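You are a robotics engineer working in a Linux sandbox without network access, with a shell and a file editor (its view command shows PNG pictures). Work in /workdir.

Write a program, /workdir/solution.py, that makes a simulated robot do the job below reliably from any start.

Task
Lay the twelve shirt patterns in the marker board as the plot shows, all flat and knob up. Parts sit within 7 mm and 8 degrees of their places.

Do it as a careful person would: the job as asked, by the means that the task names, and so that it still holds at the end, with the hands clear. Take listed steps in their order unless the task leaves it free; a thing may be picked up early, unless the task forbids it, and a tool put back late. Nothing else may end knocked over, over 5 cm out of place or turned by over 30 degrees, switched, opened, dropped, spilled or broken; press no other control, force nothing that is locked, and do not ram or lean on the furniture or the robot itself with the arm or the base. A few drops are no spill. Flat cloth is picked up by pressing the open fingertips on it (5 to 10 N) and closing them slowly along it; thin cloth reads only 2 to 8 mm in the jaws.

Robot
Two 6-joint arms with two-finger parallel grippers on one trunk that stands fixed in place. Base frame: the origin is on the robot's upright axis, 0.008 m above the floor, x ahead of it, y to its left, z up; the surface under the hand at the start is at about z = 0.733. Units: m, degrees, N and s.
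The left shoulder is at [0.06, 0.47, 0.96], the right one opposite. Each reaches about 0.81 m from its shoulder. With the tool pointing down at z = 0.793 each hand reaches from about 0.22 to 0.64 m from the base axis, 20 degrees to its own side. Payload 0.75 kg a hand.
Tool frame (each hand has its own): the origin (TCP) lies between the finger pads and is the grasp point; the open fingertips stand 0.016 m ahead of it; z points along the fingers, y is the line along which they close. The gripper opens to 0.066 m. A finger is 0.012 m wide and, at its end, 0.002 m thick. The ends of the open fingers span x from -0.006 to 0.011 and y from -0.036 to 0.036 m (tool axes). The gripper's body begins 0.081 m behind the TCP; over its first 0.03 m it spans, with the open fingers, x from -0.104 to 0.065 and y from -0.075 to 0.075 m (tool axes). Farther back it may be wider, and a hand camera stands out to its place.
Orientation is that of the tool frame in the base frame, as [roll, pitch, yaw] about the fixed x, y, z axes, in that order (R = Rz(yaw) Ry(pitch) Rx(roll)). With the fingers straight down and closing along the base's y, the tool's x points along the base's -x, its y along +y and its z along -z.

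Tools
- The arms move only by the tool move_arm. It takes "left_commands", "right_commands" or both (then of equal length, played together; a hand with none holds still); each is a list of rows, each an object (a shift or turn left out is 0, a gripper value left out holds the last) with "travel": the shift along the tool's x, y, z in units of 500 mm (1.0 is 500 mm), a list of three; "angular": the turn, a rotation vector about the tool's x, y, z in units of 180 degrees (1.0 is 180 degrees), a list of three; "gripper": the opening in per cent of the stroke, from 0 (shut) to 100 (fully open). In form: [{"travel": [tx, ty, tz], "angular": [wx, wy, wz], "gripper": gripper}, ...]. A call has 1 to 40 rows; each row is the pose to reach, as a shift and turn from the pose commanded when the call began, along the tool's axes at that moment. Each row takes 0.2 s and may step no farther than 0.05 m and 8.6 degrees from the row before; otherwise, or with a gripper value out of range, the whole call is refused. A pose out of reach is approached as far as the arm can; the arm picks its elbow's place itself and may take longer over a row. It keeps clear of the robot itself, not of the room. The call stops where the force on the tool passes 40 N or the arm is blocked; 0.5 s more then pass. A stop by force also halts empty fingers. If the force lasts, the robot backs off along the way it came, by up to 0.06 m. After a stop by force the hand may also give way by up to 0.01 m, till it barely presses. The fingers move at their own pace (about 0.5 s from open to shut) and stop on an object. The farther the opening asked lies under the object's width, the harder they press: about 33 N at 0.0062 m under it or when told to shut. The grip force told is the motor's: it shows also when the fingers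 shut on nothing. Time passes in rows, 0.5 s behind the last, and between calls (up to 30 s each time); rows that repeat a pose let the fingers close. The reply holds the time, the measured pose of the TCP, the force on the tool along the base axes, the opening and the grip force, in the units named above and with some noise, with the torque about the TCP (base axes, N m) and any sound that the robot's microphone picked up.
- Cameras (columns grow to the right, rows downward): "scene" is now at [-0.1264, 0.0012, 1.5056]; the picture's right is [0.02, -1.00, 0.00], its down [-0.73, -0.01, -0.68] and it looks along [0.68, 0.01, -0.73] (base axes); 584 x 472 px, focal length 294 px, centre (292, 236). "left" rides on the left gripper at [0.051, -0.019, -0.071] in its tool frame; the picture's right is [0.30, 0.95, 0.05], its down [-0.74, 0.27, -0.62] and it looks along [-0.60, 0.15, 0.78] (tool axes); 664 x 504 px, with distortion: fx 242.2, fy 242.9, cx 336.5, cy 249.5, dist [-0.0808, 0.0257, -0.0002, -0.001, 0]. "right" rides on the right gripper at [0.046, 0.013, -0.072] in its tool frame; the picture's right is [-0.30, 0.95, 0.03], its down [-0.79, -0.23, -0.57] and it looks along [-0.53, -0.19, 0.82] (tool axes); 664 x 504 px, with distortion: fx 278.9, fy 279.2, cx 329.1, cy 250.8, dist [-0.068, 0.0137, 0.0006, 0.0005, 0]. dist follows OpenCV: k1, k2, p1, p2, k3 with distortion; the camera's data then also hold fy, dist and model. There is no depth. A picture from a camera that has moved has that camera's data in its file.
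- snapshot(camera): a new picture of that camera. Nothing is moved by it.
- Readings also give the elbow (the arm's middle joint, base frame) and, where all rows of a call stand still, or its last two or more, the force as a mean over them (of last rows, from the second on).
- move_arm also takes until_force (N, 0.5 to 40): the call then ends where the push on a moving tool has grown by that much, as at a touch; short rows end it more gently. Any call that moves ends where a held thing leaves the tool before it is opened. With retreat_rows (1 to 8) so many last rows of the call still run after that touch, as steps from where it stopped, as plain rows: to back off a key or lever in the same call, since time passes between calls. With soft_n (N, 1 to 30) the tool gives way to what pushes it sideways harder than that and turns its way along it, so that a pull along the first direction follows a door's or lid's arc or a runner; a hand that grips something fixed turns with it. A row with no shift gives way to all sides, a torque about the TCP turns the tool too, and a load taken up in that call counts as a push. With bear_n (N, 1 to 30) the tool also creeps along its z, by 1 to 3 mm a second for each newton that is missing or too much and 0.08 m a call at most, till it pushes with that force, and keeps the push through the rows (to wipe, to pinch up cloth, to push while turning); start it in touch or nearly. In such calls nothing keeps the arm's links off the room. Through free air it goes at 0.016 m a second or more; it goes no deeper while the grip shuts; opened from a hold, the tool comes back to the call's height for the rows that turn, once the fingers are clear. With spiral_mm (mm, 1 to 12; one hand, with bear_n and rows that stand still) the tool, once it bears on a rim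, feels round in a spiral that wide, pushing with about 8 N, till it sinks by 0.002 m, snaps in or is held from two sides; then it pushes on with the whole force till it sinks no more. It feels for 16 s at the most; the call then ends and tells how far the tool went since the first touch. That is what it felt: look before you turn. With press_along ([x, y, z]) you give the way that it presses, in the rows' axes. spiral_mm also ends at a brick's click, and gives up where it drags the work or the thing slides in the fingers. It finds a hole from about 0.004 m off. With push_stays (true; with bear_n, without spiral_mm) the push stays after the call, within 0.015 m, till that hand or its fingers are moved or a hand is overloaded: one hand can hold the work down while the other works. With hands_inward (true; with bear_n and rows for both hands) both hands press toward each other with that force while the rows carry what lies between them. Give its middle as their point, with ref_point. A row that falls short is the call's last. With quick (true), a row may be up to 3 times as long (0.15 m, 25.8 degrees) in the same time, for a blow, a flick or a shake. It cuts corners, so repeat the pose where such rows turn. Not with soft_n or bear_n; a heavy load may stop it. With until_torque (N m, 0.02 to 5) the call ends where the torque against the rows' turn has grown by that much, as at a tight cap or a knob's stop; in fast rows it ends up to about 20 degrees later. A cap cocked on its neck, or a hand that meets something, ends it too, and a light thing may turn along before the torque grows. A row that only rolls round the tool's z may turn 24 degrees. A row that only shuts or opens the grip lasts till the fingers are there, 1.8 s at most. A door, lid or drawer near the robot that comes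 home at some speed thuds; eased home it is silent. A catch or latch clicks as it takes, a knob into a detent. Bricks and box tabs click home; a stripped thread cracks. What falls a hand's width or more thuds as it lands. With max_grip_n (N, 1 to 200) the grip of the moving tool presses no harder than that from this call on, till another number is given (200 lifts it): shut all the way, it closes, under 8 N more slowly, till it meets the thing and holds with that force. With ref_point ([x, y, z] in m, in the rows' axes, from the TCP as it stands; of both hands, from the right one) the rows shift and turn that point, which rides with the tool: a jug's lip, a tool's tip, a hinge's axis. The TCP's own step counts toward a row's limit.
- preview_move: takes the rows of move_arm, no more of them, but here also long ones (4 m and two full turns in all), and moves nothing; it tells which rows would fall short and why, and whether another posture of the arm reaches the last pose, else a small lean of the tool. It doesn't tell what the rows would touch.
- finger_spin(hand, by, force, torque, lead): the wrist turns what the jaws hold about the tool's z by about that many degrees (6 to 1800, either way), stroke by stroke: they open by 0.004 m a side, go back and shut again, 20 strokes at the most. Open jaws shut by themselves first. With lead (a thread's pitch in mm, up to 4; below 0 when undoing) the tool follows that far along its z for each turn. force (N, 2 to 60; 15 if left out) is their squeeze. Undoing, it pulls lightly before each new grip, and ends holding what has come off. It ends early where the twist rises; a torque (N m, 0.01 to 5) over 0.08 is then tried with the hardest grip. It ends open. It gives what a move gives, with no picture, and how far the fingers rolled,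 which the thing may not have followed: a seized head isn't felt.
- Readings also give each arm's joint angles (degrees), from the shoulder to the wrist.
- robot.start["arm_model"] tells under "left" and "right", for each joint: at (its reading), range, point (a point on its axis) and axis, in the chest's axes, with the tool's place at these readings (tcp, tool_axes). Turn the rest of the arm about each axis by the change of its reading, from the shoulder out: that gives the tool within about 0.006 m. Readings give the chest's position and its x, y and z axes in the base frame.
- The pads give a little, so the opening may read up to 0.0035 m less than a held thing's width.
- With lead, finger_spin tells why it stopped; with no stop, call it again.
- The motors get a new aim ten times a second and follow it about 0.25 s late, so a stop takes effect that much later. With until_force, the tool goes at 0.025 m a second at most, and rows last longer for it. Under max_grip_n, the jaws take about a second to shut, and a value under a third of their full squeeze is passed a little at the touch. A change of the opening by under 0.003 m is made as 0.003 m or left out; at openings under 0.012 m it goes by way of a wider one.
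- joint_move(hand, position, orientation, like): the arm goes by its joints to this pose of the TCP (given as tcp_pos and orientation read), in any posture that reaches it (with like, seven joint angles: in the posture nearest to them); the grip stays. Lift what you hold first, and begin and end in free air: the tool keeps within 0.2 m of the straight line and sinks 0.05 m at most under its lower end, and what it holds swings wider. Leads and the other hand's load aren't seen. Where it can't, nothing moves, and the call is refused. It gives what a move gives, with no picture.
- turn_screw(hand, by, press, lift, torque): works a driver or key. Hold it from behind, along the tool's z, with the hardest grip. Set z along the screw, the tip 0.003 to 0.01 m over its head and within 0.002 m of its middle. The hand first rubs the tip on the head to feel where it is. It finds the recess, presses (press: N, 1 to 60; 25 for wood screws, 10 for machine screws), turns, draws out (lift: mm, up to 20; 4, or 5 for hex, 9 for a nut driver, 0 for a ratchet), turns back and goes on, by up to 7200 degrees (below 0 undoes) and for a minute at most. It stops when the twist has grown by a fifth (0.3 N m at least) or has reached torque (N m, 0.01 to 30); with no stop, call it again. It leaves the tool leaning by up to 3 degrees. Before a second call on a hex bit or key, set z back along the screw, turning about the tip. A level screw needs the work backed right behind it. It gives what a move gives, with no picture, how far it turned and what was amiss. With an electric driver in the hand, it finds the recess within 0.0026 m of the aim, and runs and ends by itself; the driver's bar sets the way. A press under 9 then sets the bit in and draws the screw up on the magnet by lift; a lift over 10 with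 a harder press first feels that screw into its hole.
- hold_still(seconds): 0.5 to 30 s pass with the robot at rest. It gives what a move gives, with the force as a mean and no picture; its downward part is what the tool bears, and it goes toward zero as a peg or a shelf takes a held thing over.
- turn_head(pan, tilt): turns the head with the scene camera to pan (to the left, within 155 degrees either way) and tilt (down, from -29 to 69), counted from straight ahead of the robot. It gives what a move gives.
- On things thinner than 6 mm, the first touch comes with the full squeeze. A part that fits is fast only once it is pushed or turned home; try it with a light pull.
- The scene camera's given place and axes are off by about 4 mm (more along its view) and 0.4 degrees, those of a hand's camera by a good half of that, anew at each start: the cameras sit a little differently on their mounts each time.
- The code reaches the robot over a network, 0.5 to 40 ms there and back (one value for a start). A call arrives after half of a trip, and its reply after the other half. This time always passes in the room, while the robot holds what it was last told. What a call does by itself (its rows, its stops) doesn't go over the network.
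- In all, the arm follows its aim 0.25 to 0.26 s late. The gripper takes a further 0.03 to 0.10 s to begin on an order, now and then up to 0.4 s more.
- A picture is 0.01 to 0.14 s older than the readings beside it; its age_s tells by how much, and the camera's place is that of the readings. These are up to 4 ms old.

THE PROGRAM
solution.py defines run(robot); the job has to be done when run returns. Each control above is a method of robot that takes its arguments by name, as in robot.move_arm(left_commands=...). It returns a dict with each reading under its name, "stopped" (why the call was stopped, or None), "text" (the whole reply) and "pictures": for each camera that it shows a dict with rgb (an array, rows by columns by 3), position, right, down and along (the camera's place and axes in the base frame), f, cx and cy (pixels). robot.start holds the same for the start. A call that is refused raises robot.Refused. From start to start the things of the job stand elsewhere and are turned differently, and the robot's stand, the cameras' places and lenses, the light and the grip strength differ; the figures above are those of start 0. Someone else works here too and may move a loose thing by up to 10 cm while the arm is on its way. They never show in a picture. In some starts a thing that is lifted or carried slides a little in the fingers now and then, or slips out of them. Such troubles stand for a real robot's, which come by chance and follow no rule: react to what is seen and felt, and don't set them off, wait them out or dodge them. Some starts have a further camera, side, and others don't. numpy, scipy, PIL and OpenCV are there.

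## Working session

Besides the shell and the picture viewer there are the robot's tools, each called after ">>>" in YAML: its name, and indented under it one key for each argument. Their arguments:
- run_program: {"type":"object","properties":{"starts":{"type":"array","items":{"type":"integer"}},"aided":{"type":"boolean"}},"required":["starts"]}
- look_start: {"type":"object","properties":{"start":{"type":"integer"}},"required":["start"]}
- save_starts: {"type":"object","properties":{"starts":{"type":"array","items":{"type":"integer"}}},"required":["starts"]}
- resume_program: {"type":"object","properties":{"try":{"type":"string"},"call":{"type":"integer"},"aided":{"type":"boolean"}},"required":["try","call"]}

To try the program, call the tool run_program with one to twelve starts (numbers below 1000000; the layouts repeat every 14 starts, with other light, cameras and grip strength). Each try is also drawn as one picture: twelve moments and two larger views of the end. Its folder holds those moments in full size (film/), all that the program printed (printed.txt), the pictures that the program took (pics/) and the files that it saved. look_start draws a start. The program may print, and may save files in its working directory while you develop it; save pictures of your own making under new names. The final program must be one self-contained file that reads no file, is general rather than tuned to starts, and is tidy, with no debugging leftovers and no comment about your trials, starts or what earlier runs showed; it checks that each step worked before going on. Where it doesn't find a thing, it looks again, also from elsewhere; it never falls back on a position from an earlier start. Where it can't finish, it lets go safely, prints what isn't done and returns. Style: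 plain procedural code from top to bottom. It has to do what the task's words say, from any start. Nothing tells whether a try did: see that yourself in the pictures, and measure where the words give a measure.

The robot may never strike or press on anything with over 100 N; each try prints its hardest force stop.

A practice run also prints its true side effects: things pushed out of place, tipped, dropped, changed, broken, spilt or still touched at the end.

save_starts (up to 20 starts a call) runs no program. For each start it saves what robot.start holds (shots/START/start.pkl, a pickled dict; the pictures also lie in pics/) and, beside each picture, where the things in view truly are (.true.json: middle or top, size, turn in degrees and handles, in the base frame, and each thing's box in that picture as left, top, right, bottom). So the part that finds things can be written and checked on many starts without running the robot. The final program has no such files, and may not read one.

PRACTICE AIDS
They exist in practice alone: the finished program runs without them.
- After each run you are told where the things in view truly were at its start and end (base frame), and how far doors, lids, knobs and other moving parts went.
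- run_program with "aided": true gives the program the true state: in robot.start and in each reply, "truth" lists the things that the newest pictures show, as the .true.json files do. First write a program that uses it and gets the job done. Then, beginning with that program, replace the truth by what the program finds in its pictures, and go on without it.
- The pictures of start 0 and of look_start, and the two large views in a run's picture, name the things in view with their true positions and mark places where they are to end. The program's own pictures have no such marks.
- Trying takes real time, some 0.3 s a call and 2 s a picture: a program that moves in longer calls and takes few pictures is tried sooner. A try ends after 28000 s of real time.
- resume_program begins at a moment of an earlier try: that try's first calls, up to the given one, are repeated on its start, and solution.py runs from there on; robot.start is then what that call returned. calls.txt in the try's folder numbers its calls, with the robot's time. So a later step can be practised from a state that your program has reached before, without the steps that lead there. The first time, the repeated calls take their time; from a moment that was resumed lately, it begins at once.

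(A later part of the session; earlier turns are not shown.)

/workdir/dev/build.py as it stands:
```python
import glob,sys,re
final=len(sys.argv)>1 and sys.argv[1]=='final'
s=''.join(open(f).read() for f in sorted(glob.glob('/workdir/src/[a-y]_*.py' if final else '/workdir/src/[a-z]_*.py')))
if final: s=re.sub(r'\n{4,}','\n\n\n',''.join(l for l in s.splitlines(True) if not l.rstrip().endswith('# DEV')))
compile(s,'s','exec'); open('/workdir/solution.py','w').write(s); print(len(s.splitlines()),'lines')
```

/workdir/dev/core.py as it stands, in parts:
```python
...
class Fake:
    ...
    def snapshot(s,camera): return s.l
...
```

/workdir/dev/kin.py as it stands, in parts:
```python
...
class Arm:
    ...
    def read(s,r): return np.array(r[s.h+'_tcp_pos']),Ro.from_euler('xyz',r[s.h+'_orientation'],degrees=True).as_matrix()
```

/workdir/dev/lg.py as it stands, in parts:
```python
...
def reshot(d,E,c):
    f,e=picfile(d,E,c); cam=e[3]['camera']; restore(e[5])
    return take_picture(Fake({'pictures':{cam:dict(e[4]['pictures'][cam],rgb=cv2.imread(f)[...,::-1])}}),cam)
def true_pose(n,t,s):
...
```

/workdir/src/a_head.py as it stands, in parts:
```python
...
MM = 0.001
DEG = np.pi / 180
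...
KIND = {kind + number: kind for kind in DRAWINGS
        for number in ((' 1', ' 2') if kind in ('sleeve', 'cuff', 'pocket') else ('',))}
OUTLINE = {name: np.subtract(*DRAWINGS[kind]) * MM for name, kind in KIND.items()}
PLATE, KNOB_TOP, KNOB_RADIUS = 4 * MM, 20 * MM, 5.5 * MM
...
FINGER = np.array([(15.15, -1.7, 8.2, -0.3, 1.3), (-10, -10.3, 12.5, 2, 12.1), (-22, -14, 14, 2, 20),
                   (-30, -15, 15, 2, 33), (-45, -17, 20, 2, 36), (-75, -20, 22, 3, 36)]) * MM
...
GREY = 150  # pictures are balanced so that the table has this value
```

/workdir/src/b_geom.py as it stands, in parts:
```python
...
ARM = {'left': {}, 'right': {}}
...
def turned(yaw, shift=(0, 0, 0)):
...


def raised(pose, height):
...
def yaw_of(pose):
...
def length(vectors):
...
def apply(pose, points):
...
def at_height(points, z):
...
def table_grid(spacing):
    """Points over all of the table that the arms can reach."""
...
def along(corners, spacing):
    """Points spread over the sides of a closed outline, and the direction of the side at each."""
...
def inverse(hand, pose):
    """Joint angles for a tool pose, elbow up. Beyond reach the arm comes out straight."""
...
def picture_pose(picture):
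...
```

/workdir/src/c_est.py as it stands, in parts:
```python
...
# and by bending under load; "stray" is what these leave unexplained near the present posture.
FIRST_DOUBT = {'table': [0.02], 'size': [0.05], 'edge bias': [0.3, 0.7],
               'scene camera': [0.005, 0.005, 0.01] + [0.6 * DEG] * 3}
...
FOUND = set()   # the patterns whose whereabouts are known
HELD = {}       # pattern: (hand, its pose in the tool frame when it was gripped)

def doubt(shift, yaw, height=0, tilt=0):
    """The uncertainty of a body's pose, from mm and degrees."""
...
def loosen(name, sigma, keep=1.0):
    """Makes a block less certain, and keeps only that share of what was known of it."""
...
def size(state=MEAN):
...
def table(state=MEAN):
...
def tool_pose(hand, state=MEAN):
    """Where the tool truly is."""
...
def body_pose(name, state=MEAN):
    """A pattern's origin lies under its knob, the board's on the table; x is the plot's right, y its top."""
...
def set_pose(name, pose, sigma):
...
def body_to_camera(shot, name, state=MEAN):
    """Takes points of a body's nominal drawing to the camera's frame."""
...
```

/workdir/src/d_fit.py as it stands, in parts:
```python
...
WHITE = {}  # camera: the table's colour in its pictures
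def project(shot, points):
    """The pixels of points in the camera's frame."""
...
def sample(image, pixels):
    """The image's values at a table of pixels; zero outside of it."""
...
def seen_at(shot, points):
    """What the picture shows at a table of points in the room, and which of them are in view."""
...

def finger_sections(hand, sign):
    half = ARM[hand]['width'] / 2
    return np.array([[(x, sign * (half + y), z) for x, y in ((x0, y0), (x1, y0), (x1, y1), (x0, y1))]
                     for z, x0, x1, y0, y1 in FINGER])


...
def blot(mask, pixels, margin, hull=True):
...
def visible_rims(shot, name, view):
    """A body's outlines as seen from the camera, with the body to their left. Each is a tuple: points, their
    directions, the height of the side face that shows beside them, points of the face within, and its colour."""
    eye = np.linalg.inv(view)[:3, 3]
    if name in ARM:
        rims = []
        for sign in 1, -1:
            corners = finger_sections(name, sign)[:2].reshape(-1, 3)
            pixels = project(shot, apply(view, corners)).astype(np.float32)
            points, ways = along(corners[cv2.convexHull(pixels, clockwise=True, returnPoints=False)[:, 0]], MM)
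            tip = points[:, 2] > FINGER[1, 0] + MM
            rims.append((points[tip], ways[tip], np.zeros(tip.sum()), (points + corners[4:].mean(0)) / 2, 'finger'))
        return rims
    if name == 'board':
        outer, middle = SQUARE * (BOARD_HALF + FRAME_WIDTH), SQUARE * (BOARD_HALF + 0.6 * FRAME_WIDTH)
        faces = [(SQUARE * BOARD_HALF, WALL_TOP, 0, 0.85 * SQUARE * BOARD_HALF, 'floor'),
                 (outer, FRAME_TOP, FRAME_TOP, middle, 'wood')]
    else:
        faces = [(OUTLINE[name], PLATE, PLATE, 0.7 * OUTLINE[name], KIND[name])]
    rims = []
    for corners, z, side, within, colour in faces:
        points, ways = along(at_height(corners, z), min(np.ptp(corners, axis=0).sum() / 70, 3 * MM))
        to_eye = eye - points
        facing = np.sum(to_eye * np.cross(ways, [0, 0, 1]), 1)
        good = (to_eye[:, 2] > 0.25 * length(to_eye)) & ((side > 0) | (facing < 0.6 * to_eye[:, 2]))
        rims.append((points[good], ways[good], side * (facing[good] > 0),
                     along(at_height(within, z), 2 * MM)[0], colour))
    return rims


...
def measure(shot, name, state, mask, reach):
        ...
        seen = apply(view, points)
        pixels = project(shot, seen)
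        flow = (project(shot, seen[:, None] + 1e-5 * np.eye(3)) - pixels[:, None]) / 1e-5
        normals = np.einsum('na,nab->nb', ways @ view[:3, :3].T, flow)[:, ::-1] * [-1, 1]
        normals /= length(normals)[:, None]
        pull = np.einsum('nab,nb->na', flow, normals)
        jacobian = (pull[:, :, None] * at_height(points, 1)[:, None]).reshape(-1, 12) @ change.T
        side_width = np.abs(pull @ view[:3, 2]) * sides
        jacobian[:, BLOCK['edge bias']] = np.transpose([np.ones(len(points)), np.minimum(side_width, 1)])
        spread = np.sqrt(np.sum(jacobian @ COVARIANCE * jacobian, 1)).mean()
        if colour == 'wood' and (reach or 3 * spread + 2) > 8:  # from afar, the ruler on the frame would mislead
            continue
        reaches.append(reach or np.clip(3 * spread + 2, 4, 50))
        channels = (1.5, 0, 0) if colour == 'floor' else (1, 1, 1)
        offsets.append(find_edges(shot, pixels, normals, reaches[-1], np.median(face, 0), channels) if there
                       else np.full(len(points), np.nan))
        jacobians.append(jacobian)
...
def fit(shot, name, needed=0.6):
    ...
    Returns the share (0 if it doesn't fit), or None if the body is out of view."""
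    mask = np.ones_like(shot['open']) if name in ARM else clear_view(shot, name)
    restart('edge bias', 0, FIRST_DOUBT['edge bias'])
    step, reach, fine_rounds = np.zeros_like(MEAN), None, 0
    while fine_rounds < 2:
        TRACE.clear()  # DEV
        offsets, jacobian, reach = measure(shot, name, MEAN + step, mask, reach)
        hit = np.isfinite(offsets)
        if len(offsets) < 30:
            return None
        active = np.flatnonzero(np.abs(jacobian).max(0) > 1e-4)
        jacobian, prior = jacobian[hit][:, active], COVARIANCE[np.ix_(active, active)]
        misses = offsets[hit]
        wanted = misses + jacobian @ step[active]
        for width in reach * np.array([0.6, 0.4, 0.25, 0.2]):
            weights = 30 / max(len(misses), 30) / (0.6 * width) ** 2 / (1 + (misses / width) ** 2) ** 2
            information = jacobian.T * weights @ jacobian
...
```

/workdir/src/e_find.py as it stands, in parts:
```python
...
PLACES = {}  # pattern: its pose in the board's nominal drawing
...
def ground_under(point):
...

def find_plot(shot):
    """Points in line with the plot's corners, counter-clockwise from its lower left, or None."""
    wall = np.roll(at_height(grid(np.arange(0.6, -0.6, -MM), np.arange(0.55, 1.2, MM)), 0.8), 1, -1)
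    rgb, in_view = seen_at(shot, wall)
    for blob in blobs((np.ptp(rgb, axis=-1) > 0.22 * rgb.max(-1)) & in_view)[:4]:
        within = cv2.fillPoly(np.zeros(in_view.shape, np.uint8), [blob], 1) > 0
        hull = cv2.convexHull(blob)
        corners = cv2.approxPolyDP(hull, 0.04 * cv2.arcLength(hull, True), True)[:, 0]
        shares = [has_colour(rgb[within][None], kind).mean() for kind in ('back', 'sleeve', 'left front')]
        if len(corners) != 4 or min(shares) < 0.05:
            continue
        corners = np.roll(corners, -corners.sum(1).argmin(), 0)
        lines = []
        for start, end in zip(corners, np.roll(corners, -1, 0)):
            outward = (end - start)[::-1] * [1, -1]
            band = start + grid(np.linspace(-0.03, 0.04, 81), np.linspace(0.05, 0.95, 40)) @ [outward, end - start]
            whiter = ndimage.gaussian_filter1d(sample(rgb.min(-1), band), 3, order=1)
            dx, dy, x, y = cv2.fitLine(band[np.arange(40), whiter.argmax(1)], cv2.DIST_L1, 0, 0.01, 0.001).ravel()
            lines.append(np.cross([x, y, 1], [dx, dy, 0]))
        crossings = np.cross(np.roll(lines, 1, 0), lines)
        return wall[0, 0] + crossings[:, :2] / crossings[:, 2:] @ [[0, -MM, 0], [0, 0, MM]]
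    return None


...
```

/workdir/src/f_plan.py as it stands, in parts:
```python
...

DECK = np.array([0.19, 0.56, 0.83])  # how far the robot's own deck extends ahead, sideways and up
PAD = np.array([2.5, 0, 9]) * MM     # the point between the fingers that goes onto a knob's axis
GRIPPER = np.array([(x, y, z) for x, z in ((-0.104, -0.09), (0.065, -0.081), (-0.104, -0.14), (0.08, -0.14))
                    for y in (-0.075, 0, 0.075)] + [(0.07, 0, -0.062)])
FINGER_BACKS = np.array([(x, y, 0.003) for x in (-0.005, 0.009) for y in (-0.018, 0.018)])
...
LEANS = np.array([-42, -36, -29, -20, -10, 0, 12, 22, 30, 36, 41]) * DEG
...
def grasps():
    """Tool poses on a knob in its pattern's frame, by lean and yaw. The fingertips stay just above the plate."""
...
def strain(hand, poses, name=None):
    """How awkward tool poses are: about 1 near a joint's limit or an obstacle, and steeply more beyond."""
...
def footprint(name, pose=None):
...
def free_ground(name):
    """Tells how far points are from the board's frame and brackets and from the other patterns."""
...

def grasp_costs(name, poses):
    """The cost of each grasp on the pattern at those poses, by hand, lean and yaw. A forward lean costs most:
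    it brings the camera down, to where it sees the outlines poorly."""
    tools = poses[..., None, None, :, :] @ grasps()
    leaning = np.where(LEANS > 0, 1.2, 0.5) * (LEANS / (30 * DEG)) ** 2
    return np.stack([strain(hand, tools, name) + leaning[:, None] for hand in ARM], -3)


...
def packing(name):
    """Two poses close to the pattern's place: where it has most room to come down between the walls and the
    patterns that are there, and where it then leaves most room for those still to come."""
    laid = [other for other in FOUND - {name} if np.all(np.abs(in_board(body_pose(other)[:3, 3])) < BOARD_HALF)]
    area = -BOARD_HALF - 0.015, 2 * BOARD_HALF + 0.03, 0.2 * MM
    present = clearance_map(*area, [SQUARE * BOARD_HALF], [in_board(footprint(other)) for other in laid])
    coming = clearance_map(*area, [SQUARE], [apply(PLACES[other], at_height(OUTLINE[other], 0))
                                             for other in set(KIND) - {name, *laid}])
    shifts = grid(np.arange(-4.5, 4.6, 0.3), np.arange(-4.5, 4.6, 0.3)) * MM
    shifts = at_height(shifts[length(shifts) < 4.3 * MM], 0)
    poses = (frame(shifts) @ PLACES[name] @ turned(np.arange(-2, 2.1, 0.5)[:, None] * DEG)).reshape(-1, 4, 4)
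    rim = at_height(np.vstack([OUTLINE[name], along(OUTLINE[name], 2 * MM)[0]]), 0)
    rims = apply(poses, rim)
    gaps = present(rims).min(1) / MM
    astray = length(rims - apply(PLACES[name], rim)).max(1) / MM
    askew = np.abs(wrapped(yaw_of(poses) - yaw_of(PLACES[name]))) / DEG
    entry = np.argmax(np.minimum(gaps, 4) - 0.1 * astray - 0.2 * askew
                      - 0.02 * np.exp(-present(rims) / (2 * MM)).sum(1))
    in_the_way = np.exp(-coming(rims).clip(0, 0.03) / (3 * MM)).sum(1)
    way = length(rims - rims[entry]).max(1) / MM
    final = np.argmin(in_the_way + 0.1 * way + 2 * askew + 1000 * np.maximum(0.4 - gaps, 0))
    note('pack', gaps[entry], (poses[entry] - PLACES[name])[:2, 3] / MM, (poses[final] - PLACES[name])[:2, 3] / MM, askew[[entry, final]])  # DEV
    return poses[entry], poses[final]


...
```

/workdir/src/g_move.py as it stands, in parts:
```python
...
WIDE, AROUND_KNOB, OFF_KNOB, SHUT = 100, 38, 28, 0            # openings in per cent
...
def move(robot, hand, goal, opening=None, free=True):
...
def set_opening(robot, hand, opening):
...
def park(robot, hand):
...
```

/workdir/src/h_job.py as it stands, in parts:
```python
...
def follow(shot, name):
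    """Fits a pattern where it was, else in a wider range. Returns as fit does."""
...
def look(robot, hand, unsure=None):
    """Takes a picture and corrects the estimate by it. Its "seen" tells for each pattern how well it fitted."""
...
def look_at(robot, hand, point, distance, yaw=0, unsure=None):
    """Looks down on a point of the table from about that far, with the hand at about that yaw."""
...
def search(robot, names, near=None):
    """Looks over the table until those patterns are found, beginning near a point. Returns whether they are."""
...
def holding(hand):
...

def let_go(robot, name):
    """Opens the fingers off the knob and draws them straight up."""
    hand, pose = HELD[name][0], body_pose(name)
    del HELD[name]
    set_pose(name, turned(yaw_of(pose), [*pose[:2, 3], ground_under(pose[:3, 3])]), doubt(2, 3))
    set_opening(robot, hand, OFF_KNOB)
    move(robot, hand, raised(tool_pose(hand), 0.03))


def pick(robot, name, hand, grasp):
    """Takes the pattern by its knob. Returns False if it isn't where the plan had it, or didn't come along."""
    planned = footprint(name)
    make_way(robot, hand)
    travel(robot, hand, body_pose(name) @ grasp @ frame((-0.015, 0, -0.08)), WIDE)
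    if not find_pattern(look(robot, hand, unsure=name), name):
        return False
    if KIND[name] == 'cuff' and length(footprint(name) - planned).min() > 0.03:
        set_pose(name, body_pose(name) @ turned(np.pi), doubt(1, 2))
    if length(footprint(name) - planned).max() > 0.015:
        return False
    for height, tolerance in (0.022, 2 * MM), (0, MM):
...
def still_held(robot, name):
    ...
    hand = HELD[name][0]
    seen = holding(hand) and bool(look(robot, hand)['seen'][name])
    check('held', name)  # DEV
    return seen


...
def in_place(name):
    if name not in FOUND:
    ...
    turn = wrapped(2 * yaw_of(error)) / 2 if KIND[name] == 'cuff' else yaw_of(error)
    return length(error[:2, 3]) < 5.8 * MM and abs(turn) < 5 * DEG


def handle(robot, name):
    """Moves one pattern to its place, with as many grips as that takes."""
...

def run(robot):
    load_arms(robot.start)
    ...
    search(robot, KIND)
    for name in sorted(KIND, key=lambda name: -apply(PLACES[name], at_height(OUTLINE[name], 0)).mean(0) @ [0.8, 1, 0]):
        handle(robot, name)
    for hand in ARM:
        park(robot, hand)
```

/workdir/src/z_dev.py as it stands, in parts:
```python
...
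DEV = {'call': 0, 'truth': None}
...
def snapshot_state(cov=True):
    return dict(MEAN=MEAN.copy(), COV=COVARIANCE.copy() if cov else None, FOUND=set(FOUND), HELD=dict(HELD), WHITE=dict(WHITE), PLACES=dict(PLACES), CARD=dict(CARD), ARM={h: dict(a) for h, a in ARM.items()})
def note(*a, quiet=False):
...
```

```bash
cd /workdir && cat > dev/ed.py <<'E'
def sub(f,*pairs):
    import glob
    p=glob.glob(f'/workdir/src/{f}_*.py')[0]; s=open(p).read()
    for a,b in zip(pairs[::2],pairs[1::2]):
        assert s.count(a)==1,(s.count(a),a)
        s=s.replace(a,b)
    open(p,'w').write(s)
def fn(f,name,text):
    import glob,re
    p=glob.glob(f'/workdir/src/{f}_*.py')[0]; s=open(p).read()
    a=s.index(f'def {name}('); m=re.search(r'\n+(?=[^\s])|\n*\Z',s[a:])
    if text.strip(): s=s[:a]+text.strip('\n')+s[a+m.start():]
    else: s=s[:a]+s[a+m.end():]
    open(p,'w').write(s)
E
cd dev && python3 - <<'E'
from ed import *
sub('c',"'edge bias': [0.3, 0.7]","'edge bias': [0.35, 0.5, 0.4]")
sub('d',"np.minimum(side_width, 1)])","np.minimum(side_width, 1), np.minimum(side_width, 4)])",
"""def finger_sections(hand, sign):
    half = ARM[hand]['width'] / 2
    return np.array([[(x, sign * (half + y), z)""","""def finger_sections(width, sign):
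    return np.array([[(x, sign * (width / 2 + y), z)""",
"finger_sections(name, sign)[:2]","finger_sections(ARM[name]['width'], sign)[:2]",
"if len(offsets) < 30:","if len(offsets) < (15 if name in HELD else 30):")
fn('d','take_picture','''
def open_view(shot, width):
    """Marks what the fingers don't hide at that opening."""
    mask = np.pad(np.ones(np.subtract(shot['rgb'].shape[:2], 10), np.float32), 5)
    for sign in (1, -1) if shot['camera'] in ARM else ():
        pixels = project(shot, apply(body_to_camera(shot, shot['camera']), finger_sections(width, sign)))
        for index in range(len(FINGER) - 1):
            blot(mask, pixels[index:index + 2], 5)
    return mask


def take_picture(robot, camera):
    shot = dict(robot.snapshot(camera=camera)['pictures'][camera], camera=camera)
    shot['rgb'] = np.asarray(shot['rgb'], np.float32)
    arm = ARM.get(camera, {})
    if arm:
        arm['angles'] = inverse(camera, picture_pose(shot) @ np.linalg.inv(arm['mount']))
        keep = np.exp(-0.01 - length(arm['angles'] - arm['last_look']) / 0.7)
        loosen(camera + ' stray', np.sqrt(1 - keep ** 2) * np.array(FIRST_DOUBT[camera + ' stray']), keep)
        arm.update(last_look=arm['angles'], shot=shot)
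    shot['open'] = open_view(shot, arm.get('width'))
    if camera not in WHITE:
        rgb, in_view = seen_at(shot, at_height(table_grid(0.01), table()))
        rgb = rgb[in_view]
        WHITE[camera] = np.median(rgb[rgb.min(1) >= np.percentile(rgb.min(1), 40)], 0)
    shot['rgb'] = shot['rgb'] * (GREY / WHITE[camera])
    return shot
''')
sub('f',"DECK = np.array([0.19, 0.56, 0.83])","DECK = np.array([0.175, 0.6, 0.85])",
"""GRIPPER = np.array([(x, y, z) for x, z in ((-0.104, -0.09), (0.065, -0.081), (-0.104, -0.14), (0.08, -0.14))
                    for y in (-0.075, 0, 0.075)] + [(0.07, 0, -0.062)])""",
"""GRIPPER = MM * np.array([(x, sign * y, z) for sign in (-1, 0, 1) for x, y, z in (
    (-104, 35, -90), (-110, 35, -140), (-30, 75, -81), (30, 75, -81), (68, 30, -63), (80, 35, -110))])""",
"""    return np.stack([strain(hand, tools, name) + leaning[:, None] for hand in ARM], -3)""",
"""    return np.stack([strain(hand, tools, name) + leaning[:, None] + blindness(name, hand) for hand in ARM], -3)""",
"def grasp_costs(",'''def blindness(name, hand):
    """By lean and yaw, a cost that grows as the fingers hide more of the held pattern's outline."""
    shot, rim = ARM[hand]['shot'], size() * at_height(along(OUTLINE[name], 2 * MM)[0], PLATE)
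    pixels = project(shot, apply(np.linalg.inv(grasps() @ ARM[hand]['mount']), rim))
    in_view = sample(open_view(shot, 2 * KNOB_RADIUS), np.vstack(pixels)).mean(1)
    return (0.22 / (in_view.reshape(len(LEANS), -1) + 0.05)) ** 2


def grasp_costs(''',
"""    final = np.argmin(in_the_way + 0.1 * way + 2 * askew + 1000 * np.maximum(0.4 - gaps, 0))""",
"""    final = np.argmin(in_the_way + 0.1 * way + 2 * askew
                      + 1000 * np.maximum(0.5 - gaps, 0) + 100 * np.maximum(astray - 2.5, 0))""")
sub('z',"ARM={h: dict(a) for","ARM={h: {k: v for k, v in a.items() if k != 'shot'} for")
sub('h',"seen = holding(hand) and bool(look(robot, hand)['seen'][name])","seen = holding(hand) and look(robot, hand)['seen'][name] != 0",
"""    let_go(robot, name)
    look(robot, hand)
""","""    let_go(robot, name)
""",
"5.8 * MM and abs(turn) < 5 * DEG","5.3 * MM and abs(turn) < 5 * DEG and name not in ASLANT",
"""    for name in sorted(KIND, key=lambda name: -apply(PLACES[name], at_height(OUTLINE[name], 0)).mean(0) @ [0.8, 1, 0]):
        handle(robot, name)
    for hand in ARM:
        park(robot, hand)
""","""    order = sorted(KIND, key=lambda name: -apply(PLACES[name], at_height(OUTLINE[name], 0)).mean(0) @ [0.8, 1, 0])
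    for _ in range(3):
        for name in order:
            handle(robot, name)
        inspect(robot)
        left = [name for name in order if not in_place(name)]
        if not left:
            break
    for hand in ARM:
        park(robot, hand)
    print('Not done: %s not in place.' % ', '.join(left) if left else 'All twelve patterns lie flat in their places.')
""",
"def run(robot):",'''def inspect(robot):
    """Looks at the board from several sides. A pattern that doesn't show where it should be counts as lost."""
    unseen = set(FOUND)
    for hand, yaw in ('left', -30), ('left', -140), ('left', 50), ('right', 30), ('right', 140), ('right', -50):
        shot = look_at(robot, hand, body_pose('board')[:2, 3], 0.13, yaw * DEG)
        unseen -= {name for name, share in shot['seen'].items() if share}
        if not any(in_place(name) for name in unseen):
            break
    note('inspected', *unseen)  # DEV
    FOUND.difference_update(unseen)


def run(robot):''')
sub('c',"HELD = {} ","ASLANT = set()  # those that rest on an edge of something\nHELD = {} ")
fn('h','let_go','''
def let_go(robot, name):
    """Opens the fingers off the knob, draws them straight up, and looks whether the pattern lies flat."""
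    hand, pose = HELD[name][0], body_pose(name)
    del HELD[name]
    set_pose(name, lying_flat(pose), doubt(1.5, 2, 2, 5))
    set_opening(robot, hand, OFF_KNOB)
    for rise, opening in (0.022, None), (0.035, WIDE):
        move(robot, hand, raised(tool_pose(hand), rise), opening)
        shot = look(robot, hand)
    rim, flat = footprint(name), lying_flat(body_pose(name))
    note('flat', name, (rim[:, 2].min() - flat[2, 3]) / MM, (rim[:, 2].max() - flat[2, 3]) / MM, free_ground(name)(rim).min() / MM, shot['seen'][name])  # DEV
    if rim[:, 2].max() > flat[2, 3] + 2.5 * MM and free_ground(name)(along(rim, MM)[0]).min() < 1.5 * MM:
        ASLANT.add(name)
    else:
        ASLANT.discard(name)
        set_pose(name, flat, doubt(1.5, 2))
        if follow(shot, name) == 0:
            FOUND.discard(name)
''')
sub('e',"def find_plot(shot):",'''def lying_flat(pose):
    return turned(yaw_of(pose), [*pose[:2, 3], ground_under(pose[:3, 3])])


def find_plot(shot):''')
E
python3 build.py
```

```text
1317 lines
```

>>> run_program:
  starts: [1,2,3,6]
  aided: true

```text
start 1: the program ran to its end; ended at 1126 s after 789 calls; force stops 0; side effects: none; picture: runs/011_start1/film.png
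truly, at the start (base frame, m): back pattern middle [0.49, 0.304, 0.742], turned 95.0 degrees; front pattern middle [0.361, -0.322, 0.742], turned 126.0 degrees; front pattern middle [0.303, 0.197, 0.742], turned 70.0 degrees; sleeve pattern middle [0.598, -0.27, 0.742], turned -103.0 degrees; sleeve pattern middle [0.485, -0.238, 0.742], turned -69.0 degrees; yoke pattern middle [0.522, -0.477, 0.742], turned 38.0 degrees; collar pattern middle [0.345, 0.323, 0.742], turned -4.0 degrees; collar stand pattern middle [0.777, -0.437, 0.742], turned 177.0 degrees; cuff pattern middle [0.37, 0.451, 0.742], turned 154.0 degrees; cuff pattern middle [0.456, 0.433, 0.742], turned 124.0 degrees; pocket pattern middle [0.292, 0.368, 0.742], turned 88.0 degrees; pocket pattern middle [0.305, -0.028, 0.742], turned 66.0 degrees; marker plot middle [0.771, 0.017, 0.863], turned -84.0 degrees
truly, at the end (base frame, m): back pattern middle [0.404, 0.017, 0.751], turned -83.0 degrees; front pattern middle [0.491, 0.029, 0.751], turned -82.0 degrees; front pattern middle [0.551, 0.035, 0.751], turned 97.0 degrees; sleeve pattern middle [0.481, -0.103, 0.751], turned 97.0 degrees; sleeve pattern middle [0.406, -0.114, 0.751], turned -83.0 degrees; yoke pattern middle [0.533, -0.082, 0.751], turned -83.0 degrees; collar pattern middle [0.552, -0.081, 0.751], turned -82.0 degrees; collar stand pattern middle [0.567, -0.08, 0.751], turned -82.0 degrees; cuff pattern middle [0.584, -0.057, 0.751], turned -83.0 degrees; cuff pattern middle [0.589, -0.104, 0.751], turned -83.0 degrees; pocket pattern middle [0.534, -0.142, 0.751], turned -82.0 degrees; pocket pattern middle [0.565, -0.138, 0.751], turned -83.0 degrees
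All twelve patterns lie flat in their places.
calls 789 cpu 65 [(405, 'PICK FAILED', 'collar stand', 'False'), (411, 'PICK FAILED', 'collar stand', 'False'), (417, 'PICK FAILED', 'collar stand', 'False'), (423, 'PICK FAILED', 'collar stand', 'False'), (429, 'PICK FAILED', 'collar stand', 'False')]

start 2: the program ran to its end; ended at 1077 s after 680 calls; force stops 0; side effects: none; picture: runs/011_start2/film.png
truly, at the start (base frame, m): back pattern middle [0.592, -0.238, 0.745], turned 21.0 degrees; front pattern middle [0.325, -0.309, 0.745], turned -55.0 degrees; front pattern middle [0.316, 0.176, 0.745], turned 13.0 degrees; sleeve pattern middle [0.481, 0.294, 0.745], turned 22.0 degrees; sleeve pattern middle [0.46, -0.291, 0.745], turned -92.0 degrees; yoke pattern middle [0.222, 0.307, 0.745], turned 73.0 degrees; collar pattern middle [0.48, -0.4, 0.745], turned -151.0 degrees; collar stand pattern middle [0.751, -0.263, 0.745], turned 166.0 degrees; cuff pattern middle [0.2, 0.395, 0.745], turned 5.0 degrees; cuff pattern middle [0.422, 0.385, 0.745], turned 128.0 degrees; pocket pattern middle [0.251, 0.457, 0.745], turned 89.0 degrees; pocket pattern middle [0.562, 0.372, 0.745], turned -51.0 degrees
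truly, at the end (base frame, m): back pattern middle [0.371, 0.034, 0.755], turned -82.0 degrees; front pattern middle [0.458, 0.047, 0.755], turned -82.0 degrees; front pattern middle [0.519, 0.054, 0.755], turned 98.0 degrees; sleeve pattern middle [0.377, -0.097, 0.755], turned -82.0 degrees; sleeve pattern middle [0.45, -0.084, 0.755], turned 98.0 degrees; yoke pattern middle [0.5, -0.064, 0.755], turned -82.0 degrees; collar pattern middle [0.522, -0.06, 0.755], turned -82.0 degrees; collar stand pattern middle [0.537, -0.06, 0.755], turned -82.0 degrees; cuff pattern middle [0.558, -0.085, 0.755], turned 99.0 degrees; cuff pattern middle [0.551, -0.038, 0.755], turned 98.0 degrees; pocket pattern middle [0.504, -0.122, 0.755], turned -82.0 degrees; pocket pattern middle [0.535, -0.118, 0.755], turned -82.0 degrees
All twelve patterns lie flat in their places.
calls 680 cpu 56 [(87, 'STOP', 'None', "['left hand out of reach, approached as far as the arm can']"), (87, 'PICK FAILED', 'cuff 1', 'True'), (149, 'PICK FAILED', 'pocket 2', 'True'), (361, 'PICK FAILED', 'collar stand', 'True')]

start 3: the program ran to its end; ended at 1160 s after 723 calls; force stops 0; side effects: none; picture: runs/011_start3/film.png
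truly, at the start (base frame, m): back pattern middle [0.538, 0.431, 0.744], turned -163.0 degrees; front pattern middle [0.445, -0.177, 0.744], turned -98.0 degrees; front pattern middle [0.32, -0.191, 0.744], turned 103.0 degrees; sleeve pattern middle [0.327, 0.472, 0.744], turned 143.0 degrees; sleeve pattern middle [0.565, -0.345, 0.744], turned 36.0 degrees; yoke pattern middle [0.26, 0.282, 0.744], turned 109.0 degrees; collar pattern middle [0.412, -0.342, 0.744], turned 88.0 degrees; collar stand pattern middle [0.373, -0.367, 0.744], turned 94.0 degrees; cuff pattern middle [0.654, 0.493, 0.744], turned -100.0 degrees; cuff pattern middle [0.608, 0.193, 0.744], turned -96.0 degrees; pocket pattern middle [0.532, 0.307, 0.744], turned -93.0 degrees; pocket pattern middle [0.313, 0.285, 0.744], turned 18.0 degrees
truly, at the end (base frame, m): back pattern middle [0.362, 0.146, 0.754], turned -87.0 degrees; front pattern middle [0.46, 0.15, 0.754], turned -87.0 degrees; front pattern middle [0.527, 0.155, 0.754], turned 93.0 degrees; sleeve pattern middle [0.434, 0.008, 0.754], turned 93.0 degrees; sleeve pattern middle [0.353, 0.002, 0.754], turned -87.0 degrees; yoke pattern middle [0.493, 0.025, 0.754], turned -87.0 degrees; collar pattern middle [0.518, 0.025, 0.754], turned -87.0 degrees; collar stand pattern middle [0.535, 0.029, 0.754], turned -87.0 degrees; cuff pattern middle [0.557, -0.004, 0.754], turned -87.0 degrees; cuff pattern middle [0.552, 0.051, 0.754], turned -87.0 degrees; pocket pattern middle [0.525, -0.036, 0.754], turned -87.0 degrees; pocket pattern middle [0.491, -0.037, 0.754], turned -87.0 degrees; cone dish middle [0.433, -0.754, 0.742], turned -87.0 degrees; overlock thread cone middle [0.527, -0.749, 0.791], turned -87.0 degrees
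All twelve patterns lie flat in their places.
calls 723 cpu 63 [(133, 'PICK FAILED', 'pocket 1', 'True'), (209, 'PICK FAILED', 'pocket 2', 'True'), (369, 'PICK FAILED', 'collar', 'True'), (385, 'STOP', 'None', "['right hand out of reach, approached as far as the arm can']"), (387, 'STOP', 'None', "['right hand out of reach, approached as far as the arm can']"), (389, 'STOP', 'None', "['right hand out of reach, approached as far as the arm can']"), (390, 'STOP', 'None', "['right hand out of reach, approached as far as the arm can']"), (392, 'STOP', 'None', "['right hand out of reach, approached as far as the arm can']"), (393, 'STOP', 'None', "['right hand out of reach, approached as far as the arm can']"), (563, 'PICK FAILED', 'sleeve 2', 'True'), (566, 'PICK FAILED', 'sleeve 2', 'True')]

start 6: the program ran to its end; ended at 1518 s after 863 calls; force stops 0; side effects: marker right front2 on the floor; picture: runs/011_start6/film.png
truly, at the start (base frame, m): back pattern middle [0.55, 0.304, 0.747], turned -78.0 degrees; front pattern middle [0.49, 0.477, 0.747], turned -1.0 degrees; front pattern middle [0.365, -0.309, 0.747], turned 97.0 degrees; sleeve pattern middle [0.638, -0.412, 0.747], turned -122.0 degrees; sleeve pattern middle [0.527, -0.244, 0.747], turned -68.0 degrees; yoke pattern middle [0.681, -0.214, 0.747], turned -18.0 degrees; collar pattern middle [0.424, 0.246, 0.747], turned -180.0 degrees; collar stand pattern middle [0.443, -0.417, 0.747], turned -172.0 degrees; cuff pattern middle [0.323, 0.139, 0.747], turned -68.0 degrees; cuff pattern middle [0.609, 0.519, 0.747], turned 125.0 degrees; pocket pattern middle [0.541, 0.184, 0.747], turned 28.0 degrees; pocket pattern middle [0.689, 0.308, 0.747], turned -17.0 degrees
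truly, at the end (base frame, m): back pattern middle [0.435, 0.073, 0.757], turned -91.0 degrees; front pattern middle [0.529, 0.075, 0.757], turned -90.0 degrees; front pattern middle [0.355, -0.007, 0.007], turned 150.0 degrees; sleeve pattern middle [0.418, -0.063, 0.757], turned -90.0 degrees; sleeve pattern middle [0.496, -0.061, 0.757], turned 90.0 degrees; yoke pattern middle [0.553, -0.048, 0.757], turned -90.0 degrees; collar pattern middle [0.577, -0.047, 0.757], turned -90.0 degrees; collar stand pattern middle [0.595, -0.048, 0.757], turned -90.0 degrees; cuff pattern middle [0.612, -0.078, 0.757], turned -91.0 degrees; cuff pattern middle [0.612, -0.029, 0.757], turned 90.0 degrees; pocket pattern middle [0.549, -0.11, 0.757], turned -91.0 degrees; pocket pattern middle [0.582, -0.109, 0.757], turned -90.0 degrees; cone dish middle [0.45, -0.827, 0.747], turned -90.0 degrees
Not done: right front not in place.
calls 863 cpu 87 [(267, 'PICK FAILED', 'cuff 2', 'True'), (270, 'PICK FAILED', 'cuff 2', 'True'), (288, 'LOST', 'cuff 2', '10.40'), (294, 'STOP', 'None', "['right hand out of reach, approached as far as the arm can']"), (297, 'STOP', 'None', "['right hand out of reach, approached as far as the arm can']"), (576, 'PICK FAILED', 'right front', 'False')]
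```

```bash
cd /workdir/dev; python3 lg.py 011_start6 545 590 1 | cut -c1-250
```

```text
545 grip 10.40
547 held right front err [11.65 4.52 -0.40] 0.7 tilt 0/0.4 z [0.787, 0.808] slid [0.15 -0.11 -0.13] [-0.17 -0.05 -0.10]
547 route 0.11
547  fits rigt:100/0
549 held right front err [6.63 1.72 -2.04] 0.2 tilt 0/0.6 z [0.791, 0.811] slid [0.13 -0.07 -0.05] [-0.07 -0.19 -0.17]
549  fits rigt:100/0
550 settled 1 3.07
551 held right front err [6.55 1.75 -1.82] 1.0 tilt 0/0.2 z [0.746, 0.766] slid [0.13 -0.05 -0.01] [-0.02 -0.22 -0.17]
551  fits rigt:100/0
552 settled 1 1.38
555  fits rigt:0/0 rigt:0/0
557 flat right front 0.00 0.00 39.00 0
557 route 0.03
557  fits boad:77/7 rigt:0/0 rigt:0/0 sle1:98/0 poc1:92/0 rigt:0/0 rigt:0/0
558 route 0.00
560 route 0.02
560  fits boad:80/0 back:97/0 sle1:93/0 yoke:100/1 colr:84/8 cold:97/0 cuf1:90/5 cuf2:81/6
562 route 0.02
562  fits boad:65/0 back:100/1 left:94/0 sle1:99/0 sle2:99/14 yoke:95/3 colr:79/7 cold:80/0 cuf1:68/3 cuf2:46/1 cuf2:70/20
564 route 0.02
564  fits boad:82/0 back:99/2 cuf2:88/26
566 route 0.03
566  fits boad:71/0 back:100/0 sle1:97/0 sle2:96/2 yoke:91/0 colr:87/8 cold:83/0 cuf1:92/18 cuf2:79/19 poc1:77/4 poc2:70/1
567 route 0.00
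569 route 0.02
569  fits boad:73/1 sle1:100/0 sle2:98/11 yoke:100/0 colr:78/3 cold:100/0
571 route 0.03
571  fits boad:85/2 back:91/0 sle1:96/1 yoke:93/0 colr:84/3 cold:75/0 poc1:94/1
572 route 0.00
574 plan right front left -29 75 0.71 0.77 None
574 route 0.11
574  fits boad:92/0 back:99/3 left:92/2 yoke:100/3 rigt:72/0 find right front:58
576 PICK FAILED right front False
576 route 0.11
576  fits left:97/6 rigt:27/0 find right front:58
578 route 0.04
578  fits back:100/0 left:100/1 rigt:49/3 find right front:58
580 route 0.02
580  fits boad:89/0 back:100/1 left:100/2 rigt:59/3 find right front:61
582 route 0.02
582  fits back:100/0 left:100/3 rigt:64/1 find right front:60
584 route 0.02
584  fits back:100/0 left:92/3 find right front:42
586 route 0.03
586  fits back:100/0 left:100/1 find right front:21
588 route 0.08
588  fits back:100/0
590 route 0.08
590  fits back:98/3 left:90/0 rigt:68/0 find right front:58
```

View /workdir/runs/011_start6/film.png

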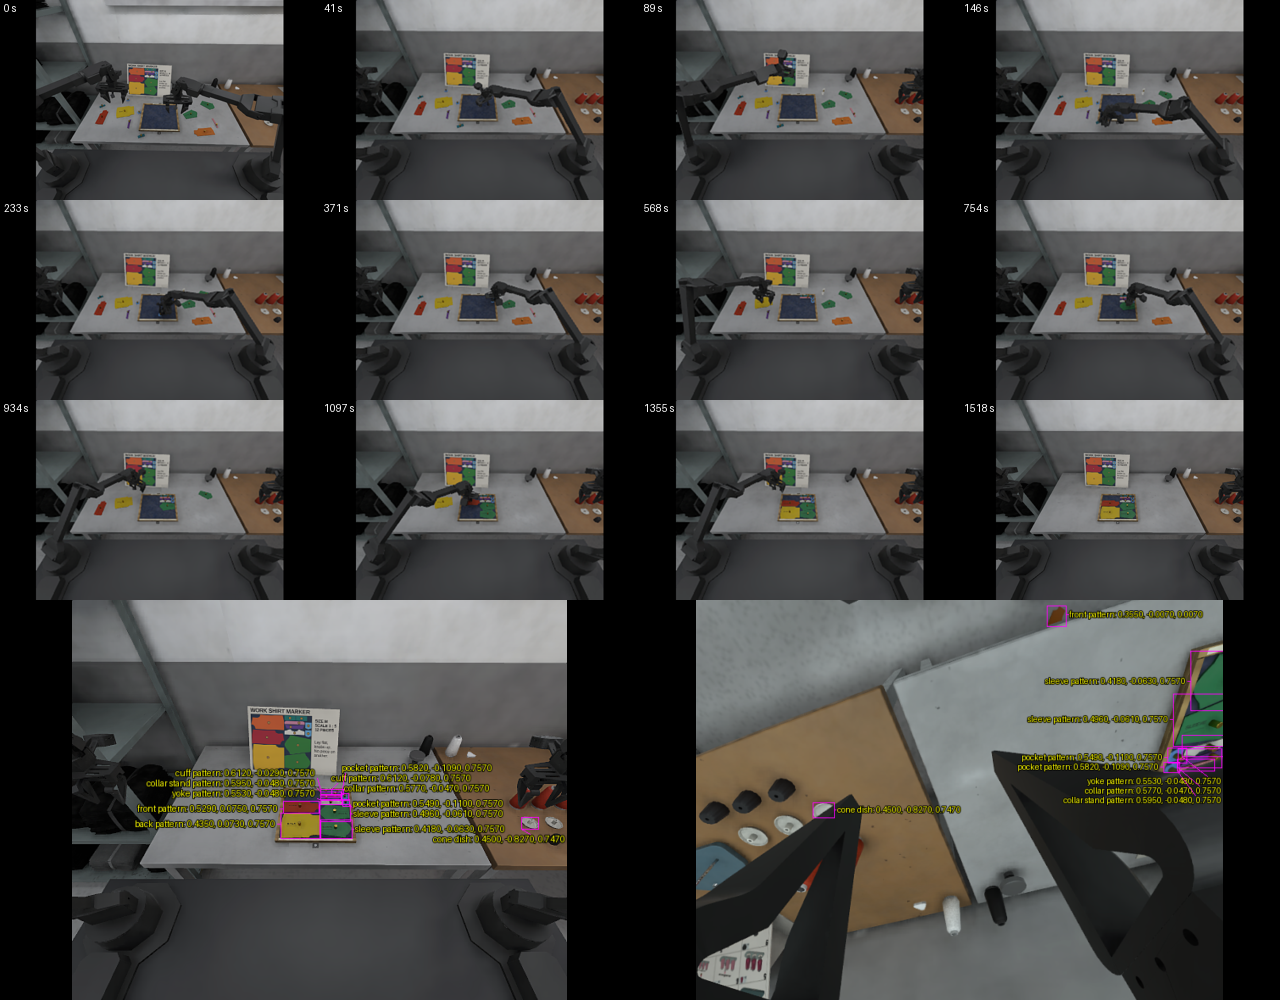

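```bash
cd /workdir/dev && f(){ python3 lg.py "$@" | cut -c1-230; echo; }; f 011_start1 400 440 1; f 011_start2 80 88 1;  f 011_start2 142 152 1; f 011_start2 355 364 1; f 011_start3 128 136 1; f 011_start3 204 212 1; f 011_start3 364 400 0;  f 011_start3 558 570 1; f 011_start6 262 300 1
```

```text
401  fits boad:74/0 cuf1:100/0 cuf2:100/0
403 flat cuff 1 -0.36 0.61 -1.00 0.87
403 laid cuff 1 err [-3.80 -6.34 -0.40] -0.5 tilt 0/0.0 z [0.742, 0.761] off [1.61 2.12] -0.3
403 plan collar stand right -36 345 1.52 2.80 None
403 route 0.22
403  fits boad:80/0 back:99/0 cuf1:87/0 cuf2:98/2 poc2:100/0 cuf1:87/0
405 PICK FAILED collar stand False
405 route 0.14
405  fits sle1:100/2 cold:64/4 find collar stand:64
407 route 0.02
407  fits cold:52/3 find collar stand:65
409 plan collar stand right -36 345 3.62 2.80 None
409 route 0.13
409  fits cold:100/5 find collar stand:72
411 PICK FAILED collar stand False
411 route 0.14
411  fits sle1:97/2 cold:65/3 find collar stand:62
413 route 0.02
413  fits cold:59/1 find collar stand:66
415 plan collar stand right 36 180 2.34 4.48 None
415 route 0.03
415  fits cold:99/9 find collar stand:71
417 PICK FAILED collar stand False
417 route 0.04
417  fits cold:63/0 find collar stand:60
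419 route 0.02
419  fits cold:70/1 find collar stand:63
421 plan collar stand right -36 345 5.60 2.80 None
421 route 0.13
421  fits cold:100/7 find collar stand:68
423 PICK FAILED collar stand False
423 route 0.14
423  fits sle1:97/2 cold:64/6 find collar stand:62
425 route 0.02
425  fits cold:57/0 find collar stand:61
427 plan collar stand right 36 180 4.35 4.47 None
427 route 0.03
427  fits cold:100/5 find collar stand:74
429 PICK FAILED collar stand False
429 route 0.04
429  fits cold:65/2 find collar stand:58
431 route 0.02
431  fits cold:66/0 find collar stand:64
433 plan collar stand right -36 30 2.85 6.24 [0.40 -0.12]
433 route 0.14
433  fits cold:100/5 find collar stand:71
435  fits sle1:98/2 yoke:98/1 cold:94/10 find collar stand:70
436 settled 0 0.69
437  fits sle1:86/0 cold:96/6

81 route 0.07
81  fits back:98/3
83 plan cuff 1 left 12 180 1.71 5.22 [0.40 -0.00]
83 route 0.08
83  fits boad:84/2 back:100/2
84 route 0.21
86  fits yoke:96/3 cuf1:100/9 find cuff 1:75
87 STOP None ['left hand out of reach, approached as far as the arm can']
87 PICK FAILED cuff 1 True
87 plan cuff 1 left -29 0 1.63 5.64 [0.40 -0.00]

144  fits boad:61/0 back:100/0 cuf1:100/2
146 flat cuff 1 -0.14 0.20 2.00 1.00
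146 laid cuff 1 err [1.94 -4.53 -0.48] -0.2 tilt 0/0.0 z [0.745, 0.764] off [1.99 -0.42] 0.0
146 plan pocket 2 left 0 15 0.19 4.70 [0.35 0.03]
146 route 0.22
146  fits boad:70/1 back:100/0 cuf1:100/0 cuf1:100/0
147 route 0.11
149 PICK FAILED pocket 2 True
149 plan pocket 2 left 0 300 0.19 4.71 [0.35 0.03]
149 route 0.37
149  fits cuf2:98/1 poc2:100/6 find pocket 2:86
151  fits boad:85/1 back:92/3 sle2:100/2 cuf2:96/2 poc2:100/1 find pocket 2:82
152 settled 0 1.46

355  fits boad:76/3 sle1:100/30 poc1:100/3 cold:99/0 find collar stand:89
357 settled 1 1.25
358  fits boad:70/2 sle1:100/4 cold:100/0 poc1:100/2
360 settled 1 0.77
361 PICK FAILED collar stand True
361 plan collar stand right 12 90 0.27 1.18 None
361  fits boad:74/2 cold:46/0 cold:46/0 poc1:100/1
362 route 0.25
364  fits boad:97/1 back:91/2 sle1:98/2 cuf1:100/2 cuf2:100/1 poc1:100/2 poc2:100/0 cold:99/1 find collar stand:85

129 settled 2 0.59
130  fits poc1:100/2
132 settled 1 0.90
133 PICK FAILED pocket 1 True
133 plan pocket 1 left 30 45 1.46 2.48 None
133  fits poc1:55/0 poc1:65/1
134 route 0.27
136  fits back:100/3 cuf1:86/1 poc1:100/1 find pocket 1:75

204  fits yoke:100/3 poc2:100/3
208 settled 3 0.67
209 PICK FAILED pocket 2 True
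209 plan pocket 2 left 30 45 1.39 1.45 None
209  fits yoke:100/0 poc2:42/0 poc2:42/0
210 route 0.29
212  fits boad:98/4 sle1:84/5 yoke:92/2 poc2:99/1 find pocket 2:68

369 PICK FAILED collar True
369 plan collar right 30 135 1.97 2.36 None
379 pregrip collar err [-1.79 -0.33 0.53] -0.4 tilt 0/0.0 z [0.733, 0.754]
380 grip 11.00
382 route 8.20
384 pack 4.20 [0.00 -2.10] [1.80 1.50] [0.00 0.00]
385 STOP None ['right hand out of reach, approached as far as the arm can']
385 unsettled 22.78 True
386 pack 4.20 [0.00 -2.10] [1.80 1.50] [0.00 0.00]
387 STOP None ['right hand out of reach, approached as far as the arm can']
387 unsettled 37.99 True
388 pack 4.20 [0.00 -2.10] [1.80 1.50] [0.00 0.00]
389 STOP None ['right hand out of reach, approached as far as the arm can']
389 unsettled 24.18 True
390 STOP None ['right hand out of reach, approached as far as the arm can']
392 STOP None ['right hand out of reach, approached as far as the arm can']
392 unsettled 17.62 False
393 STOP None ['right hand out of reach, approached as far as the arm can']
393 unsettled 17.32 False
399 flat collar -0.53 -0.19 2.00 0.99
399 laid collar err [1.74 -1.11 0.83] 0.0 tilt 0/0.0 z [0.744, 0.764] off [8.78 -7.09] -0.5
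399 plan collar left -20 255 0.40 0.40 None

558 flat right front 0.09 0.17 -1.00 1.00
558 laid right front err [2.22 -1.62 0.92] -0.6 tilt 0/0.0 z [0.744, 0.764] off [0.97 1.86] -0.0
558 plan sleeve 2 right 0 60 0.10 0.13 None
558 route 0.16
558  fits boad:73/0 rigt:100/0 sle1:100/0 yoke:100/0 rigt:100/0
559 route 0.11
561  fits boad:91/1 left:98/1 rigt:99/0 sle1:100/1 yoke:97/4 colr:100/0 cuf2:91/11 poc1:95/2 poc2:100/0 sle2:100/0 find sleeve 2:94
562 settled 0 1.48
563 PICK FAILED sleeve 2 True
563 plan sleeve 2 right 0 270 0.10 0.14 None
563  fits boad:100/0 sle2:3/3 sle2:2/0 colr:100/0 cuf2:76/2 poc1:91/4 poc2:100/2
564 route 0.23
566 PICK FAILED sleeve 2 True
566 plan sleeve 2 right 0 210 0.14 0.15 None
566 route 0.20
566  fits sle2:100/1 find sleeve 2:84
568  fits sle2:100/2 find sleeve 2:93
570 settled 1 1.15

263  fits boad:96/11 colr:98/2 cuf2:100/3 find cuff 2:79
266 settled 2 1.00
267 PICK FAILED cuff 2 True
267 plan cuff 2 right -42 300 3.42 3.15 None
267  fits boad:91/2 back:100/0 colr:96/0 cuf2:0/0 cuf2:0/0
268 route 0.14
270 PICK FAILED cuff 2 True
270 plan cuff 2 right -42 300 3.70 3.15 None
270 route 0.12
270  fits boad:77/10 colr:97/0 cuf2:100/2 find cuff 2:82
272  fits boad:88/1 back:100/1 colr:97/0 poc1:100/0 cuf2:100/1 find cuff 2:81
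273 settled 0 1.19
274  fits boad:99/0 back:100/2 colr:93/0 cuf2:100/3
279 settled 4 0.48
280 pregrip cuff 2 err [5.97 5.26 -0.50] -179.3 tilt 0/0.0 z [0.747, 0.766]
280  fits boad:100/0 cuf2:74/7
281 grip 10.40
283 held cuff 2 err [5.32 5.02 0.04] 179.6 tilt 0/0.7 z [0.791, 0.81] slid [0.46 -0.84 0.75] [0.77 -0.13 -0.76]
283 route 0.17
283  fits boad:100/0 cuf2:10/0 cuf2:70/0 back:100/0 colr:95/0 cuf1:100/1
285 held cuff 2 err [6.94 6.47 1.23] -179.4 tilt 1/1.6 z [0.791, 0.811] slid [0.56 -0.52 1.37] [-0.08 -1.05 -0.29]
285 pack 4.00 [-2.10 -1.80] [1.20 1.50] [0.00 0.00]
285  fits boad:81/1 cuf2:88/1
287 settled 2 1.16
288 held cuff 2 err [7.07 7.20 1.08] -179.5 tilt 1/0.0 z [0.768, 0.788] slid [0.56 -0.52 1.37] [-0.08 -1.05 -0.29]
288 LOST cuff 2 10.40
288  fits boad:86/3 cuf2:34/2 cuf2:39/0
291  fits boad:83/1 cuf2:100/1
293 flat cuff 2 -0.48 -0.24 4.00 1.00
293 route 0.28
293  fits boad:82/1 cuf1:100/4 cuf2:100/0 poc1:100/1 poc2:100/0 cuf2:100/1
294 STOP None ['right hand out of reach, approached as far as the arm can']
295 plan cuff 2 right -42 120 3.09 3.12 None
295  fits boad:86/0 yoke:100/0 cuf1:100/1 poc1:98/0 poc2:100/0 cuf2:97/2 find cuff 2:93
296 route 1.95
297 STOP None ['right hand out of reach, approached as far as the arm can']
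298  fits boad:86/2 yoke:100/1 cuf1:100/1 poc1:99/0 poc2:100/0 cuf2:96/1 find cuff 2:92
```

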